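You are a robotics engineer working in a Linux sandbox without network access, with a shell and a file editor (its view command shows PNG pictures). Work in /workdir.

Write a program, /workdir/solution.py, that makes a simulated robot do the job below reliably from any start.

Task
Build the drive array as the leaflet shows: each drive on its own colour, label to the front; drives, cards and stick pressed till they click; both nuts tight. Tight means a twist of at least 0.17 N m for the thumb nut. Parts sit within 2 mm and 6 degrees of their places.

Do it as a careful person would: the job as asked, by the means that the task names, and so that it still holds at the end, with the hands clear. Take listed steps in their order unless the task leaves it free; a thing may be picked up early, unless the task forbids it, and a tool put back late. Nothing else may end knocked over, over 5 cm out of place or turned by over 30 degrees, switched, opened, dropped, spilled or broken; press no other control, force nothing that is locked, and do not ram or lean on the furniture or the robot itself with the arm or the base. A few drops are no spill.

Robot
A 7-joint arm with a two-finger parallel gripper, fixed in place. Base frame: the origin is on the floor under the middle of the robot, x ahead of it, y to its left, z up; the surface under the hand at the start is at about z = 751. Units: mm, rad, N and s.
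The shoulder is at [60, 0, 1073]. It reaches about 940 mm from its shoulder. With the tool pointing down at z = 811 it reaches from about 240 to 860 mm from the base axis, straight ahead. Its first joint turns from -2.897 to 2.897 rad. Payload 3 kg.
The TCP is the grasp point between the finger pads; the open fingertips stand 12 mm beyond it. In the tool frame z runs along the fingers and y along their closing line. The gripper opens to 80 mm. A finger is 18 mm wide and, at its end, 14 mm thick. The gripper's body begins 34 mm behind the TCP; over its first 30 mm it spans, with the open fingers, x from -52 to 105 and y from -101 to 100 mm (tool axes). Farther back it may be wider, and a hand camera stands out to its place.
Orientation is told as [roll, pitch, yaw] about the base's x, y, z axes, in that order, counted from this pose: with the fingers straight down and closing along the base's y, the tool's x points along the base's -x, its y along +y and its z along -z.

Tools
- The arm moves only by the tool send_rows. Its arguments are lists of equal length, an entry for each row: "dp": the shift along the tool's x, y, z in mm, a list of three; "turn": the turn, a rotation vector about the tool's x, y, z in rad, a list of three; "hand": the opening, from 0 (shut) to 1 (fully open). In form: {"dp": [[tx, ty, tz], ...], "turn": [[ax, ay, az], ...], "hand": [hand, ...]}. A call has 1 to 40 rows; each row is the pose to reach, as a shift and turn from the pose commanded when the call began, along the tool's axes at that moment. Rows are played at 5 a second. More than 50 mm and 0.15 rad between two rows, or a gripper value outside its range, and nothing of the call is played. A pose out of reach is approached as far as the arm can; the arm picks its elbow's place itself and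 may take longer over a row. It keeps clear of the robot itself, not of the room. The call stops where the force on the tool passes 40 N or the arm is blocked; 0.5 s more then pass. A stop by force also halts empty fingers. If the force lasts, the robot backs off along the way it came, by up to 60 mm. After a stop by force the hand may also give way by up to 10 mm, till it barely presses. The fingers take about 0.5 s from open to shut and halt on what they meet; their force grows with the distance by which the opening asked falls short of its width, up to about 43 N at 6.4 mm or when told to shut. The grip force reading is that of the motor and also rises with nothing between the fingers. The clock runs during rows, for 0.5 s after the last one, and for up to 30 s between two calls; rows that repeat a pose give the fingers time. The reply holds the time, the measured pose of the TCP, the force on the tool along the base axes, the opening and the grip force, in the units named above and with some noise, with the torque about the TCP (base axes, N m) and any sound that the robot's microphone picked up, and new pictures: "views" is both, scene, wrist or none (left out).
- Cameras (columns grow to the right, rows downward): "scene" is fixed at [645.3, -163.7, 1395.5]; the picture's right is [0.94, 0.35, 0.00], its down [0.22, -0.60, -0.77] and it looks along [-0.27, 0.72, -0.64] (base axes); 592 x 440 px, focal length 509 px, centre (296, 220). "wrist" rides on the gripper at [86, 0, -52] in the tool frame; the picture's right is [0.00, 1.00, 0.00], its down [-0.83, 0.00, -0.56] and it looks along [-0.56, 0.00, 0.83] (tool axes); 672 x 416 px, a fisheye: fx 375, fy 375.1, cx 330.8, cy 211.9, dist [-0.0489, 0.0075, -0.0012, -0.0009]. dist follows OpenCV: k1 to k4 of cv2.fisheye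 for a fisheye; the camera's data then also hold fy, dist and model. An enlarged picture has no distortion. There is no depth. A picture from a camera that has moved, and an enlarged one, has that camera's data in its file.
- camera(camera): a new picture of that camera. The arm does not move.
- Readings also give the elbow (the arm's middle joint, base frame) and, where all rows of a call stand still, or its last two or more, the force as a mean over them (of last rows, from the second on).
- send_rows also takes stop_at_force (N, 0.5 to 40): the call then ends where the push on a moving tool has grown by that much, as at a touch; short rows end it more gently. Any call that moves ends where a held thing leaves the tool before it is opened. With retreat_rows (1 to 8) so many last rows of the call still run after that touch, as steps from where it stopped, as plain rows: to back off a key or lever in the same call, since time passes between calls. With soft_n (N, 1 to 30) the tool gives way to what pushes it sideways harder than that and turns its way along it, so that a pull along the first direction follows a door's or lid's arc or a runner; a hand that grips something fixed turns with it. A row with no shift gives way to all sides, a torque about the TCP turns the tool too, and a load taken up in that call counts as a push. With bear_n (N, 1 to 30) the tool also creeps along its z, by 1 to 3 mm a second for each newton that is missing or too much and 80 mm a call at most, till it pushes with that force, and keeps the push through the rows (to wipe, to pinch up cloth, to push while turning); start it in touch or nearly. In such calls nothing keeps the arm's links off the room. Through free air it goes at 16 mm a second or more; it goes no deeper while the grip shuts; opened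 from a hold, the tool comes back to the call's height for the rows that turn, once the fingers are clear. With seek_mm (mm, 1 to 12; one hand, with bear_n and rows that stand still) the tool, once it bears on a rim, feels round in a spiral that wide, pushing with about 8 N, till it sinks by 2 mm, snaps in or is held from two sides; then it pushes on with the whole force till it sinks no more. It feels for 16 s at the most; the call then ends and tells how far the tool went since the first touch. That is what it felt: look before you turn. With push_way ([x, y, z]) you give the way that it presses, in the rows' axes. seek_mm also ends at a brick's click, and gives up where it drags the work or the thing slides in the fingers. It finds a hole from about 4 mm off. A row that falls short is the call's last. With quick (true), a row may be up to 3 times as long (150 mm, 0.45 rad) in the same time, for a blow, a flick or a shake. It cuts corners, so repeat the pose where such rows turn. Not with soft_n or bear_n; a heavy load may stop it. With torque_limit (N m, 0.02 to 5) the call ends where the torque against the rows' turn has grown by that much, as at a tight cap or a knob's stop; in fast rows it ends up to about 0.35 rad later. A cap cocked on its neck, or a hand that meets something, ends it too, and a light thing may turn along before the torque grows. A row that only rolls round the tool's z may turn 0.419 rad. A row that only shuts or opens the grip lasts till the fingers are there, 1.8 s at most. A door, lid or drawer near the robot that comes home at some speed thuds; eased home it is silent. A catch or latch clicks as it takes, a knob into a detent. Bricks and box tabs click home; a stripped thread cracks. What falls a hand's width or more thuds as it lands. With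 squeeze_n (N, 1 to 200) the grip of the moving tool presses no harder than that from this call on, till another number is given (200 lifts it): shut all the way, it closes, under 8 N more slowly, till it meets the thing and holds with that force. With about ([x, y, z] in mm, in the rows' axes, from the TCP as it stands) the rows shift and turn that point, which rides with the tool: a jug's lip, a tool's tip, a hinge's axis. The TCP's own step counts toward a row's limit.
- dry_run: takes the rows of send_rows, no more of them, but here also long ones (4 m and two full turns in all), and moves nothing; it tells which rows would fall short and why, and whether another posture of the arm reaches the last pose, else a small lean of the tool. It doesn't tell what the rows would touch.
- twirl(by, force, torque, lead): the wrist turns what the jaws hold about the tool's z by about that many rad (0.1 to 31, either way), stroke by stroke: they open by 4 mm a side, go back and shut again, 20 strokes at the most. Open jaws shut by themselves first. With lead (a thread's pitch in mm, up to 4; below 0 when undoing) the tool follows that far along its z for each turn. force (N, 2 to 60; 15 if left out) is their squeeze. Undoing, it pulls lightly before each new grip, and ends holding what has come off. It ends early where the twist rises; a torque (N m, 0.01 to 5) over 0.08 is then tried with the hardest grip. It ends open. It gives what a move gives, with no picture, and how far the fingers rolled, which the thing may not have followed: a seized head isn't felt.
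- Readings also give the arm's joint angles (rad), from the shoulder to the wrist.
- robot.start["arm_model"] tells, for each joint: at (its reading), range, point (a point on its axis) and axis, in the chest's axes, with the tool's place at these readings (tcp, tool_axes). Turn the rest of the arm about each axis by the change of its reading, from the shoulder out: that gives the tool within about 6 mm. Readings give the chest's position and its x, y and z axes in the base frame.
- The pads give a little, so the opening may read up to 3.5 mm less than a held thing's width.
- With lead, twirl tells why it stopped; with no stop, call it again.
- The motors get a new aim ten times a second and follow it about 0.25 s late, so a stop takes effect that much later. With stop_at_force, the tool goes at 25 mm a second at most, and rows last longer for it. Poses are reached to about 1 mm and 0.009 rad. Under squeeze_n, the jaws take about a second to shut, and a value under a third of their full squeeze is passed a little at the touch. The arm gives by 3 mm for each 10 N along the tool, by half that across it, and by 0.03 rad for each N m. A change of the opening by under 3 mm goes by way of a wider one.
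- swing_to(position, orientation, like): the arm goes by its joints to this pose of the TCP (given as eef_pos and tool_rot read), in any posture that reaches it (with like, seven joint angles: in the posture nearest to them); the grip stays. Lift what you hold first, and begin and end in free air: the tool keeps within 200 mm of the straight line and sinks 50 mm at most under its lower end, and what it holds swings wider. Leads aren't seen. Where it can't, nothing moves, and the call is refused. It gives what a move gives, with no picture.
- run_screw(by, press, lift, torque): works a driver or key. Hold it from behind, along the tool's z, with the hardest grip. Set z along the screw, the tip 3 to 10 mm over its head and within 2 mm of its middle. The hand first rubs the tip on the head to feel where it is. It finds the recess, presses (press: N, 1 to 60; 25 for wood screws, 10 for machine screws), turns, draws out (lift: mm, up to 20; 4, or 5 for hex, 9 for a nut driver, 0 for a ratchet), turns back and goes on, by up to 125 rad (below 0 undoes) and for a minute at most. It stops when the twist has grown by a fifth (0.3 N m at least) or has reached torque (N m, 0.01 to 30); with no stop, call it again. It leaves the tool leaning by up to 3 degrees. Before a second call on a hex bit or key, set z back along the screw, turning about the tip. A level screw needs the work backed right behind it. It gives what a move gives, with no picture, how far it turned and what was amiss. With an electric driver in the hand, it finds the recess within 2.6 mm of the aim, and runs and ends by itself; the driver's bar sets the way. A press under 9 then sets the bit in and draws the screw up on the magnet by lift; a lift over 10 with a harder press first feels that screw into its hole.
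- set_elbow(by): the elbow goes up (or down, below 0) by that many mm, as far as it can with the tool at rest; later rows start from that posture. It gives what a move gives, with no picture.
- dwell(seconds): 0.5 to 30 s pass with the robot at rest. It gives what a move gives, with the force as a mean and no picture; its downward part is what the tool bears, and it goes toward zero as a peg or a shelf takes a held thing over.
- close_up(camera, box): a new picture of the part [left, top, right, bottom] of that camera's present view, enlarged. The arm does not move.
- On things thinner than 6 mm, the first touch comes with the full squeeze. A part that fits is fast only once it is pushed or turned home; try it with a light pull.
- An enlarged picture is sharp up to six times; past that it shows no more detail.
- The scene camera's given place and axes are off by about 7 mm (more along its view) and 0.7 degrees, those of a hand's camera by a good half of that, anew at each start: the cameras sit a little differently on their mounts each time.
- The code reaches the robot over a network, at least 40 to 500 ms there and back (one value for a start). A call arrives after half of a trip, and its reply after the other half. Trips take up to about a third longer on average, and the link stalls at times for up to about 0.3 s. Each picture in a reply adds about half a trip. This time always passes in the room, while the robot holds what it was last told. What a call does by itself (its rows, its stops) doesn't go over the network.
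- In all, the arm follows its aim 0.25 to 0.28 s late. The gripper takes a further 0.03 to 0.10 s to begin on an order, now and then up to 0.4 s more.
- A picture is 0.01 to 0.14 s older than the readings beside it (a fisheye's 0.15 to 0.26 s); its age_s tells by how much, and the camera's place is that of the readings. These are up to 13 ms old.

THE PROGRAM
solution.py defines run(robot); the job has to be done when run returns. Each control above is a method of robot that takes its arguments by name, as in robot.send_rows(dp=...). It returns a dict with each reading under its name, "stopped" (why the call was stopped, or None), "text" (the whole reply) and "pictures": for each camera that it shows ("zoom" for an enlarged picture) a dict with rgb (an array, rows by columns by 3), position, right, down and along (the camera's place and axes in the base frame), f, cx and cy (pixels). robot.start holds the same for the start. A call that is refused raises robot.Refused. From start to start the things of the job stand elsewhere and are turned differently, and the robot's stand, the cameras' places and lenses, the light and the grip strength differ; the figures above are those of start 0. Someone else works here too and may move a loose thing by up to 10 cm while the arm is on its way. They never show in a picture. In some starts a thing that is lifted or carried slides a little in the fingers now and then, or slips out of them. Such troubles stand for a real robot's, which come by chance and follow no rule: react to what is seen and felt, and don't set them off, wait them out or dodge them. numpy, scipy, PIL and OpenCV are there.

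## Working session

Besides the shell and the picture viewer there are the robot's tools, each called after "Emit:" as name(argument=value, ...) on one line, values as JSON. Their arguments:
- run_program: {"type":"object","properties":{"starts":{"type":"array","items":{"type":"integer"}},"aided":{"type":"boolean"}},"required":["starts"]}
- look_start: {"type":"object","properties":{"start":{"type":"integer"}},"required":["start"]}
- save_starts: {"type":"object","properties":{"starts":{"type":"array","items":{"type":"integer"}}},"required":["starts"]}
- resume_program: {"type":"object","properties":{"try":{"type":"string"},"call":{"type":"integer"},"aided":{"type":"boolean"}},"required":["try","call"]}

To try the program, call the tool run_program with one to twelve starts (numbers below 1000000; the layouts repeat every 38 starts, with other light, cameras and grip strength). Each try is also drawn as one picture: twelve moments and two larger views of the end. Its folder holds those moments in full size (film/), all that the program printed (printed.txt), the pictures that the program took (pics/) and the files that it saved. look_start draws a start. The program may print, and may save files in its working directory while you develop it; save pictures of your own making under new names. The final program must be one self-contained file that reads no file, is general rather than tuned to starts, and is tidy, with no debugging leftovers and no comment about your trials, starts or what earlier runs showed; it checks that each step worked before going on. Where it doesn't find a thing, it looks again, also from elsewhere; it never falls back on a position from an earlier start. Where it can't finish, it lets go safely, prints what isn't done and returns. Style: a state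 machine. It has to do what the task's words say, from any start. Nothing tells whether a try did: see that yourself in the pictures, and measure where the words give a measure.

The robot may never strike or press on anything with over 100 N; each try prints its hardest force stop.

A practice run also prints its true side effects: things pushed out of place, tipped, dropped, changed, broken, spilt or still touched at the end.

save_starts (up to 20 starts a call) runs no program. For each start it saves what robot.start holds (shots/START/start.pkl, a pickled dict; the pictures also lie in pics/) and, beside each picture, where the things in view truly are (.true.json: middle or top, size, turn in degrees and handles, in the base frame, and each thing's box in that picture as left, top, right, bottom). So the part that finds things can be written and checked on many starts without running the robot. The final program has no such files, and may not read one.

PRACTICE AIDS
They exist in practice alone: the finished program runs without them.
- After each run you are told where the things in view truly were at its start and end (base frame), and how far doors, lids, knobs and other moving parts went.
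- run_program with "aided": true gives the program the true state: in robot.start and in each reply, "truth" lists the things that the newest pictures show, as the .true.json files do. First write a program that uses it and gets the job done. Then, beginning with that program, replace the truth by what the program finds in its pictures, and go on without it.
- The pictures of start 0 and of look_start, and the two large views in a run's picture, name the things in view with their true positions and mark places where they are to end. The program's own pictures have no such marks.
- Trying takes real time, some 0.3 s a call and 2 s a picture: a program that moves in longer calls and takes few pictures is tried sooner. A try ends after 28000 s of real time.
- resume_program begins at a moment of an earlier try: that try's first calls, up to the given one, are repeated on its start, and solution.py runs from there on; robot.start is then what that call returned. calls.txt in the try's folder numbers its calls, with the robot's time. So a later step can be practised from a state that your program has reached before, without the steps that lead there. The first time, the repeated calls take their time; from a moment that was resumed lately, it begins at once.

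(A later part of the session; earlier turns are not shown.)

```bash
cd /workdir && ls && cat build.sh && wc -l src/*.py && ./build.sh && python3 lint.py core.py
```

```text
ba.py
build.sh
chk.py
clash.py
core.py
dev.py
dev.sh
devlib.py
devtail.py
e1.py
ed.py
ev.sh
geo.py
held.py
lg.sh
lib0.py
lint.py
mont.py
moved.py
pics
plot.py
probe1.py
rp.py
runs
seg.sh
shots
showfit.py
sn.py
solution.py
src
start0
t1.py
t10.py
t11.py
t12.py
t13.py
t14.py
t15.py
t16.py
t17.py
t18.py
t19.py
t2.py
t20.py
t21.py
t22.py
t23.py
t24.py
t25.py
t26.py
t27.py
t28.py
t29.py
t3.py
t30.py
t31.py
t32.py
t33.py
t34.py
t35.py
t36.py
t37.py
t38.py
t39.py
t4.py
t40.py
t41.py
t42.py
t43.py
t44.py
t45.py
t46.py
t47.py
t48.py
t49.py
t5.py
t50.py
t51.py
t52.py
t53.py
t54.py
t55.py
t56.py
t57.py
t58.py
t59.py
t6.py
t60.py
t61.py
t62.py
t63.py
t64.py
t65.py
t66.py
t67.py
t68.py
t69.py
t7.py
t70.py
t71.py
t8.py
t80.py
t81.py
t82.py
t83.py
t84.py
t85.py
t86.py
t87.py
t88.py
t9.py
tail.py
tail_survey.py
tmp
#!/bin/bash
# build.sh [dev tail]
cd /workdir; cat src/*.py > core.py; cat core.py $1 > solution.py
    99 src/10_head.py
   245 src/20_models.py
   243 src/30_vision.py
   229 src/35_finder.py
   227 src/40_arm.py
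   149 src/50_room.py
   502 src/55_parts.py
   529 src/60_sight.py
   535 src/70_job.py
  2758 total
undefined set()
unused ['run']
unknown attrs {'mean'}
unread attrs set()
free gather {'others', 'model', 'floor', 'pictures'}
free posed {'basis', 'start', 'sights'}
free misfit {'posed', 'sets', 'doubt'}
unused local scores {'total'}
free pair {'posts'}
free blocked {'self', 'surface'}
free merit {'things', 'board', 'outline', 'self'}
free merit {'others', 'model', 'floor', 'part'}
free settled {'others', 'model', 'pictures'}
free merit {'corners', 'others', 'pictures', 'middle'}
free merit {'normal', 'slant', 'probes', 'others', 'part'}
long [1614, 2334]
```

```bash
cd /workdir && cat src/70_job.py
```

```text
# ----------------------------------------------------------------------------- the job

# How a part was felt to sit: not yet home; down at its seat; clicked, pressed or screwed home.
LOOSELY, DOWN, FIRMLY = range(3)


class Job:
    """The state machine: each state is a method that returns the next one's name.

    part: the one in work; held: its pose in the tool's axes; goal: where it is taken to;
    target: the tool's pose when it is there; proud: how far above its seat it was left; sits: how it was felt to;
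    stalled: whether it has met something on its way; aside: whether it is only moved out of another part's way.
    """
    PATIENCE, TORQUES = 12, (0.25, 0.25, 0.25, 0.25, 0.24, 0.23, 0.22, 0.21)

    def __init__(self, robot):
        self.arm = Arm(robot)
        self.scene = Scene(self.arm)
        self.state, self.setbacks = 'orient', 0
        self.part = self.plan = self.held = self.origin = self.goal = self.target = None
        self.proud, self.tare, self.sits, self.stalled, self.aside = 0.0, 0.0, LOOSELY, False, False

    def step(self):
        """Runs the present state; after a setback it goes on from an earlier one, till its patience is spent."""
        state = self.state
        try:
            self.state = getattr(self, state)()
            return
        except Trouble as trouble:
            why, self.state = trouble.args
        except Exception as error:
            why, self.state = f'the step "{state}" broke off ({error!r})', 'recover'
        print(f'{self.part.name if self.part else "chassis"}: {why}')
        self.setbacks += 1
        if self.setbacks > self.PATIENCE:
            self.state = 'end' if state == 'give_up' else 'give_up'

    # ------------------------------------------------------------------------- taking stock

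    def orient(self):
        arm, scene = self.arm, self.scene
        if self.setbacks:
            arm.swing(flat(yaw=-0.1 * self.setbacks) @ arm.home @ flat(yaw=0.7 * (-1) ** self.setbacks))
        if not (scene.orient({camera: scene.eyes.picture(camera) for camera in ('wrist', 'scene')})
                and scene.calibrate_hand_camera()):
            scene.room = None
            raise Trouble('it was not found', 'orient')
        return 'survey'

    def survey(self):
        scene = self.scene
        scene.sweep()
        if scene.measure_mat() > 70:
            raise Trouble('the mat is not where it seemed to be', 'survey')
        scene.take_stock()
        if any(part.pose is None for part in scene.parts) and scene.surveys < 3:
            return 'survey'
        scene.step_aside()
        if not scene.calibrate_scene_camera():
            raise Trouble('the scene camera does not show it', 'orient')
        scene.measure_leaflet()
        self.setbacks = 0
        return 'choose'

    def search(self):
        scene = self.scene
        self.clear_hand()
        scene.sweep()
        scene.refit_chassis(scene.pictures)
        scene.take_stock()
        for part in scene.parts:
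            if part.pose is None:
                scene.guess(part)
        return 'choose'

    def choose(self):
        """Takes the next part in the leaflet; of a step's two, first the one that leaves the other more room."""
        scene = self.scene
        waiting = [part for part in scene.parts if not part.done]
        if not waiting:
            return 'finish'
        due = [part for part in waiting if part.step == waiting[0].step]
        if len(due) == 2 and not any(part.strayed or part.pose is None for part in due):
            cost = scene.cost_of_order(*due)
            if cost > 2 and scene.cost_of_order(*due[::-1]) < cost - 0.1:
                due.reverse()
        self.part, self.aside = min(due, key=lambda part: (
            any(scene.bars(part, other) for other in due), part.hemmed // 2, not part.strayed, part.pose is not None)), False
        if self.part.pose is None:
            raise Trouble('it was not found', 'search')
        return 'locate'

    def over_seat(self, pose, within):
        """Whether the part, at that pose, is in or above a free seat, to within so many mm; that is then the goal."""
        part, chassis = self.part, self.scene.chassis
        for seat in self.scene.free_seats(part):
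            if gap_between(part.model, raised(pose, (seat - pose)[2, 3]), seat) < within:
                self.goal, self.proud, self.sits = seat, np.clip((pose - seat)[2, 3], 0, part.entry), LOOSELY
                part.seat = inverse(chassis) @ seat
                return True
        return False

    # ------------------------------------------------------------------------- taking a part

    def make_plan(self):
        """Plans the part's way; returns the tool's pose for taking it, or the present one if there is none."""
        part, scene = self.part, self.scene
        scene.room.allow_for(part.model, part.pose)
        planner = scene.planner(part)
        self.plan = planner.to_rest(planner.take(part.pose)) if self.aside else planner.plan(part.pose, scene.free_seats(part))
        return self.plan.start @ self.plan.grip.hold if np.isfinite(self.plan.cost) else self.arm.aim

    def clearing(self, tool):
        """How far the hand has to rise from that pose to be above the part."""
        return apply(self.part.pose, self.part.model.corners)[:, 2].max() - apply(tool, HAND_CORNERS)[:, 2].min()

    def locate(self):
        part, scene = self.part, self.scene
        self.clear_hand()
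        if part.strayed:
            scene.study(part)
            if self.over_seat(part.pose, 3):
                part.strayed = False
                return 'check'
        pictures = [scene.look_at(part, self.make_plan())]
        found = scene.fit_loose(part, pictures, part.pose, 5)
        if found.quality < 0.75:
            found = max(found, scene.fit_loose(part, pictures, part.pose, 14), key=lambda f: f.quality)
        if found.quality < 0.45:
            raise part.missed()
        part.pose = found.pose
        scene.settle_facing(part, pictures)
        for slant in (0.35, 0.5, 0.65):
            if part.kind in FACES and part.facing < 0.7:
                scene.look_at_face(part, slant)

        tool = self.make_plan()
        if np.isinf(self.plan.cost):
            raise Trouble('the hand has no room for it', 'make_room')
        if scene.room.margin(tool)[1] < 10:
            self.arm.set_grip(self.plan.openings[0])
        scene.travel(raised(tool, scene.free_height(part, tool, self.arm.grip, self.clearing(tool) + 25)))
        pictures.append(scene.close_picture(part, part.pose))
        found = scene.fit_loose(part, pictures, part.pose, 2)
        if scene.fit_loose(part, pictures[1:], found.pose, 1).quality < 0.4:
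            raise part.missed()
        self.plan = self.plan._replace(start=found.pose @ inverse(part.pose) @ self.plan.start)
        part.pose, part.strayed, part.misses = found.pose, False, []
        return 'pick'

    def make_room(self):
        """A hemmed-in part is pushed into the open, or its neighbour is put aside, or the step's other part goes first."""
        part, scene = self.part, self.scene
        self.plan = None if scene.in_holder(part.pose) else scene.planner(part).shove(part.pose)
        neighbour = None if self.aside or (self.plan and not part.hemmed) else scene.in_the_way(part)
        part.hemmed += 1
        if neighbour:
            self.part, self.aside = neighbour, True
            return 'locate'
        if self.plan:
            return 'shove'
        part.lose()
        return 'search'

    def shove(self):
        part, scene, arm, plan = self.part, self.scene, self.arm, self.plan
        tool, way = plan.start @ plan.grip.hold, (plan.end - plan.start)[:3, 3] * [1, 1, 0]
        arm.set_grip(0)
        scene.travel(raised(tool, scene.free_height(part, tool, 0, self.clearing(tool) + 20)))
        if arm.lower(tool, TIP, (self.clearing(tool) + 8, 8, 3, 0.5), 3):
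            arm.feel(shifted(arm.aim, way + 3 * unit(way)), 6, 4)
            part.pose = plan.end
            arm.feel(shifted(arm.aim, -2 * unit(way)), 6)
        part.lose()
        return 'search'

    def grasp_pose(self):
        """The planned grip; on a standing part the fingers close level, so that they do not lever it."""
        start, hold = self.plan.start, self.plan.grip.hold
        plumb = upright(start) and not self.scene.in_holder(start) and lean_of(start) < 0.07
        R = ((levelled(start, 0) if plumb else start) @ hold)[:3, :3]
        if upright(start):
            R = rot(np.cross(R[:, 1], unit(R[:, 1] * [1, 1, 0]))) @ R
        return frame(apply(start @ hold, PAD) - R @ PAD, R)

    def draw_round(self):
        """Shuts the fingers lightly on a part that lies aslant between them, and draws it off the wall as it turns."""
        arm, plan, tool = self.arm, self.plan, self.arm.aim
        for slant in np.linspace(plan.turn, 0, 7):
            pose = spun(plan.start, apply(tool, PAD), -slant)
            arm.grip = min(arm.grip, plan.grip.width / np.cos(slant) + 20 * abs(np.tan(slant)))
            arm.rows([shifted(tool, self.scene.room.off_wall(self.part.model, pose))] * 3, squeeze_n=5)
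        arm.grip = 0.0
        arm.rest(5)
        if np.linalg.norm(arm.force) > 6:
            arm.grip = plan.openings[0]
        arm.rest(5, squeeze_n=200)

    def pick(self):
        part, arm, grip, tool = self.part, self.arm, self.plan.grip, self.grasp_pose()
        arm.set_grip(self.plan.openings[0])
        self.tare, above = arm.weigh(), self.clearing(tool)
        foot, way = apply(part.pose, part.model.corners)[:, 2].min(), unit(UP - tool[2, 1] * tool[:3, 1])
        scraping = apply(tool, TIPS)[:, 2].min() < foot + 1
        if not arm.lower(tool, PAD, (above + 14, above + 6, 8) + ((3, -1.5) if scraping else (0,)), way=way):
            if arm.pose[2, 3] - tool[2, 3] > 2.5 or apply(arm.pose, TIPS)[:, 2].min() > foot + 3:
                part.strayed = True
                raise Trouble('the fingers met something beside it', 'locate')
        error = inverse(arm.pose) @ tool
        if self.plan.turn:
            self.draw_round()
        else:
            arm.set_grip(0)
        if not max(grip.width - 4.5, arm.SHUT) < arm.opening < grip.width + 1.5 + 25 * abs(self.plan.turn):
            arm.set_grip(self.plan.openings[0])
            part.strayed = True
            raise Trouble('the fingers did not close on it', 'locate')
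        self.held = frame(error[:3, 3] * [1, 0, 1], rot(rotvec(error[:3, :3]) * [0, 1, 0])) @ inverse(grip.hold)
        self.origin, self.stalled, arm.holding, part.pose = self.plan.start, False, True, None
        return 'lift'

    def lift(self):
        """Lifts the part a little; sets it back if it is stuck, or if it has slid and can be taken afresh."""
        part, arm, taken_at = self.part, self.arm, self.arm.aim
        if not arm.feel(raised(taken_at, 22), 10) or arm.weigh() - self.tare > part.weight + 1:
            arm.feel(taken_at, 5, 2)
            part.strayed = part.last is not None
            self.let_go(self.origin, self.plan.openings[0])
            raise Trouble('it did not come free of its holder', 'locate')
        seen = self.scene.fit_held(part, self.held, self.scene.held_pictures(part, self.held), [0])
        slide = (arm.pose @ self.held - arm.pose @ seen.pose)[2, 3]
        if seen.slid and slide > (13 if self.scene.in_holder(self.origin) else 5) and self.setbacks < 3:
            arm.feel(taken_at, 3, 1)
            if abs((arm.pose @ seen.pose - self.origin)[2, 3]) < 3:
                self.let_go(self.origin, self.plan.openings[0])
                raise Trouble('it slid in the fingers', 'locate')
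        return 'carry'

    def outline(self):
        """Corners of the hand and its load, which may have slid a little."""
        load = apply(self.held, self.part.model.corners)
        return np.vstack([hand_corners(self.arm.opening), load, load - 10 * self.held[:3, 2]])

    def carry(self):
        scene, outline = self.scene, self.outline()
        scene.travel(scene.showing_pose(self.part, self.held, self.plan.end @ inverse(self.held), outline), outline)
        return 'examine'

    def follow_chassis(self):
        before = self.scene.chassis
        self.scene.refit_chassis([self.scene.eyes.picture('scene', padded(MODELS['chassis'], before, 100))])
        if self.plan.seated:
            self.plan = self.plan._replace(end=self.scene.chassis @ inverse(before) @ self.plan.end)

    def plan_onward(self, seats):
        return self.scene.planner(self.part, [self.plan.grip._replace(hold=inverse(self.held))]).onward(seats)

    def examine(self):
        """Measures how the part lies in the fingers, and plans anew if it has slid."""
        part, scene = self.part, self.scene
        pictures, pivots = scene.held_pictures(part, self.held), [0, 0.14, -0.14]
        if self.stalled:
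            self.follow_chassis()
            pivots += [0.28, -0.28]
        elif part.kind not in SWAYING:
            scene.refine_scene_camera(part, self.held, pictures)
        seen = scene.fit_held(part, self.held, pictures, pivots)
        if seen.slid or (seen.sure and (self.stalled or part.kind in SWAYING)):
            self.held = seen.pose
            if self.plan.seated or seen.slid:
                plan = self.plan_onward(scene.free_seats(part) if self.plan.seated else [])
                self.plan = plan if np.isfinite(plan.cost) else self.plan
        self.goal = self.plan.end
        if not self.plan.seated:
            return 'park'
        seat = min(scene.free_seats(part), key=lambda T: gap_between(part.model, T, self.goal))
        part.seat, self.proud = inverse(scene.chassis) @ seat, self.goal[2, 3] - seat[2, 3]
        return 'align'

    def let_go(self, pose, opening):
        """Opens the fingers, leaving the part at that pose, and draws them up from it."""
        arm = self.arm
        arm.set_grip(opening)
        self.held, self.part.pose = None, pose
        way = self.scene.free_height(self.part, arm.aim, arm.grip, self.clearing(arm.aim) + 8)
        if not arm.feel(raised(arm.aim, way), 5, 8):
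            raise Trouble('the fingers caught on something', 'recover')

    def clear_hand(self):
        self.scene.rise()
        self.arm.grip = 80.0

    def set_down(self, goal):
        arm, scene, tool = self.arm, self.scene, goal @ inverse(self.held)
        scene.travel(raised(tool, scene.free_height(self.part, tool, arm.opening, 30)), self.outline())
        if arm.lower(tool, self.held[:3, 3], (14, 6), 3):
            arm.feel(raised(arm.aim, -14), 3, 1)
        self.let_go(goal, max(self.plan.openings[1], arm.opening + 6))

    def park(self):
        """Stands the part on the mat, out of the way or to take it with another grip."""
        self.part.parked += 1
        self.part.strayed = not upright(self.origin) or bool(self.plan.turn) or lean_of(self.goal) > 0.1
        self.set_down(self.goal)
        if self.part.parked > 5:
            raise Trouble('no grip takes it to its seat', 'locate')
        return 'choose' if self.aside else 'locate'

    # ------------------------------------------------------------------------- setting a part in

    def align(self):
        part, scene, arm = self.part, self.scene, self.arm
        tool, outline = scene.chassis @ part.seat @ inverse(self.held), self.outline()
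        scene.travel(raised(tool, scene.free_height(part, tool, arm.opening, part.entry + 22)), outline)
        if not scene.check_chassis(part.seat[:3, 3], [(part.model, arm.pose @ self.held)]):
            scene.step_aside(outline)
            self.follow_chassis()
            raise Trouble('the chassis is not where it was', 'carry')
        self.goal = scene.chassis @ part.seat
        self.target = self.goal @ inverse(self.held)
        return 'insert'

    def height_left(self):
        """How far the foot of the held part, or else the fingertips, have still to go down."""
        point = TIP if self.held is None else self.held[:3, 3]
        return apply(self.arm.pose - self.target, point)[2]

    def sink(self, level, force, step=1):
        """Feels down to that height over the seat; tells whether it got there."""
        arm = self.arm
        if arm.feel(raised(arm.aim, level - self.height_left()), force, step) and self.height_left() > level + 1.5:
            arm.feel(raised(arm.aim, level - self.height_left()), max(force - arm.force[2], 2), step)
        return self.height_left() < level + 1.5

    def slide_in(self, bottom, force):
        """Feels the part down to that height over its seat, seeking its way where it catches."""
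        arm = self.arm
        while self.height_left() > bottom + 1.5 and not arm.clicked:
            left = self.height_left()
            push = 3 if self.part.kind == 'comb' and left > self.part.entry - 20 else force
            if 14 < left < self.part.entry - 14:
                arm.rest(3)
                arm.aim = shifted(arm.aim, np.round(0.12 * arm.force * [1, 1, 0]))
                free = self.sink(max(left - 20, 10, bottom), push, 3)
            else:
                free = self.sink(max(left - 20, bottom), push)
            left = self.height_left()
            if not free and left > bottom + 1.5:
                arm.seek(min(push, 10), 4)
                if self.height_left() > left - 1.5:
                    return False
        return True

    def find_grooves(self):
        """Taps a drive down lightly, here and to either side, till its foot is between the combs' teeth."""
        arm, over = self.arm, self.arm.aim
        for offset in (0, 4, -4, 8, -8):
            arm.rows([shifted(over, offset * self.goal[:3, 1])] * 2)
            if self.sink(self.part.entry - 10, 4):
                arm.feel(raised(over, -23), 8, 2)
                return True
            arm.feel(raised(arm.aim, (over - arm.aim)[2, 3]), 4)
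        return False

    def push_home(self, force):
        """Sets the part in and presses it down; tells whether it was felt or heard to be home."""
        part, arm = self.part, self.arm
        if not self.slide_in(min(part.entry - 4, 9) if part.click else 0, force):
            return False
        if not arm.clicked:
            self.sink(-7, 16 if part.click else force)
        if part.click and not arm.clicked and self.height_left() > -2:
            self.sink(-12, 30)
        return -2.5 < self.height_left() < (2.5 if arm.clicked else 1.7)

    def safe_force(self):
        """The push that neither turns the part in the fingers nor jams it on the posts."""
        lever = np.linalg.norm(apply(inverse(self.held), PAD)[:2])
        return float(np.clip(300 / (lever + 12), 5, 6 if self.part.kind in ON_POSTS else 16))

    def insert(self):
        part, arm = self.part, self.arm
        arm.clicked, self.sits, bottom = False, LOOSELY, THREAD if part.kind == 'nut' else self.proud
        if part.click and self.safe_force() < 10:
            bottom = max(bottom, part.early)
        arm.lower(self.target, self.held[:3, 3], part.entry + np.array([14, 8, 3]))
        if self.height_left() > part.entry + 6 or (part.kind == 'drive' and not self.find_grooves()):
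            entered = False
        elif bottom > 1:
            entered = self.slide_in(bottom + (part.kind == 'nut'), self.safe_force())
        else:
            entered = self.push_home(self.safe_force())
            self.sits = FIRMLY if entered and arm.clicked else DOWN if entered and not part.click else LOOSELY
        left = self.height_left()
        if part.kind == 'nut':
            entered &= left > THREAD - 2
        else:
            entered |= arm.clicked or -2.5 < left < min(part.entry / 2, 3.5)
        if not entered and (arm.feel(raised(arm.aim, 12), 4, 2) or left > part.entry - 3):
            self.stalled = True
            raise Trouble('it does not go in', 'carry')
        return 'release'

    def release(self):
        self.proud = max(self.height_left(), 0.0)
        self.let_go(self.goal, self.plan.openings[1])
        return 'check'

    def check(self):
        """Looks whether the part is down in its seat."""
        part, scene, heights = self.part, self.scene, np.arange(0, self.proud + 10, 3)
        self.clear_hand()
        fits = scene.fit_seated(part, self.goal, heights)
        if self.sits == LOOSELY and max(map(evidence, fits)) < 4:
            part.pose = self.goal
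            scene.look_at(part, self.arm.aim)
            scene.check_chassis(part.seat[:3, 3], [])
            self.goal = scene.chassis @ part.seat
            fits = scene.fit_seated(part, self.goal, heights)
        best = max(fits, key=lambda f: f.quality)
        self.proud = best.pose[2, 3] - self.goal[2, 3]
        if self.sits == FIRMLY:
            home = self.proud < 2 or best.quality < max(fits[0].quality + 0.25, 0.6)
        elif self.sits == DOWN:
            home = self.proud < 1.5 or best.quality < 0.6
        else:
            home = self.proud < 1.5 and best.quality > 0.6 and not part.click and part.kind != 'nut'
        if home:
            part.done, part.pose, self.setbacks = True, self.goal, 0
            return 'choose'
        if best.quality < 0.35:
            part.pose, part.last, part.strayed = self.goal, self.goal, True
            raise Trouble('it is not at its seat', 'locate')
        part.pose = best.pose
        if self.sits == FIRMLY:
            raise Trouble('it is not down in its seat', 'tighten' if part.kind == 'nut' else 'locate')
        return 'tighten' if part.kind == 'nut' else 'press'

    def press(self):
        """Presses the part home with the tips of the shut fingers."""
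        part, scene, arm = self.part, self.scene, self.arm
        planner = scene.planner(part, presses_of(part.kind)) if presses_of(part.kind) else None
        costs = planner.costs + planner.choose([self.goal], {0: 0}).cost if planner else np.array([np.inf])
        if np.isinf(costs.min()) or self.proud > 14:
            raise Trouble('it is not down in its seat', 'locate')
        self.target = self.goal @ planner.holds[costs.argmin()]
        arm.set_grip(0)
        scene.travel(raised(self.target, scene.free_height(part, self.target, 0, self.proud + 20)))
        arm.clicked = False
        arm.lower(self.target, TIP, self.proud + np.array([12, 6]))
        if not self.push_home(10):
            raise Trouble('it cannot be pressed home', 'locate')
        self.proud, self.sits = 0.0, FIRMLY
        return 'check'

    def screw_down(self, seat, proud):
        """Twirls the nut that stands so far above its seat till it is tight; tells whether it is."""
        arm, scene = self.arm, self.scene
        tools = np.array([frame(seat[:3, 3] + UP * (19 + proud), turn[:3, :3] @ TOOL_DOWN) for turn in self.part.twins])
        tool = tools[np.abs(arm.chain.solve(tools).joints[:, 5] + 1.8).argmin()]
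        scene.travel(raised(tool, 45))
        arm.set_grip(34)
        heights = (24, 16, 6, 0)
        for torque in self.TORQUES:
            if not arm.lower(tool, PAD, heights):
                break
            stop = arm.twirl(4 * np.pi, torque)
            if stop:
                arm.set_grip(36)
                return 'twist' in stop
            turn = flat(*seat[:2, 3], arm.pose[2, 3], yaw_of(arm.pose @ frame(R=TOOL_DOWN)))
            tool, heights = turn @ frame(R=TOOL_DOWN), (5, 0)
        return False

    def tighten(self):
        self.sits = FIRMLY if self.screw_down(self.goal, self.proud) else LOOSELY
        if self.sits == LOOSELY:
            raise Trouble('it has not come tight', 'check')
        return 'check'

    # ------------------------------------------------------------------------- mishaps and the end

    def trace(self):
        """Where to look for a part that the fingers no longer hold: at its seat, where it stood, or all over."""
        part, pose, self.held = self.part, self.arm.pose @ self.held, None
        if self.over_seat(pose, 10):
            return 'check'
        part.pose, part.last, part.strayed = self.origin if distance(pose, self.origin) < 40 else None, pose, True
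        return 'search' if part.pose is None else 'locate'

    def lost(self):
        arm = self.arm
        arm.rest(5)
        arm.holding = self.stalled = arm.opening > arm.SHUT
        return 'carry' if arm.holding else self.trace()

    def recover(self):
        """The arm has met something; it draws up, and leaves what it holds if that is stuck."""
        arm, state = self.arm, 'search' if self.part else 'orient'
        if 'out of reach' in str(arm.stopped):
            arm.unwind()
        if self.held is not None:
            self.stalled = True
            if arm.feel(raised(arm.aim, 20), 8, 2):
                return 'carry'
            arm.set_grip(self.plan.openings[1])
            state = self.trace()
        arm.rows(line(arm.aim, raised(arm.aim, 40), 4), soft_n=2)
        return state

    def finish(self):
        """Tries the first nut again, since the second one draws the plate down too."""
        self.part = next(p for p in self.scene.parts if p.kind == 'nut' and p is not self.part)
        if not self.screw_down(self.part.pose, 0.0):
            raise Trouble('it has not come tight', 'finish')
        self.scene.travel(self.arm.home)
        print('The drive array is built.')
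        return 'end'

    def give_up(self):
        """Tells what is left, sets down what the hand holds, and draws the hand clear."""
        print('Not done:', ', '.join(p.name for p in self.scene.parts if not p.done) or 'the last try of the nuts')
        if self.held is not None:
            plan = self.plan_onward([])
            self.set_down(plan.end if np.isfinite(plan.cost) else self.origin)
        if self.scene.room:
            self.scene.rise()
        return 'end'


def run(robot):
    job = Job(robot)
    while job.state != 'end':
        job.step()
```

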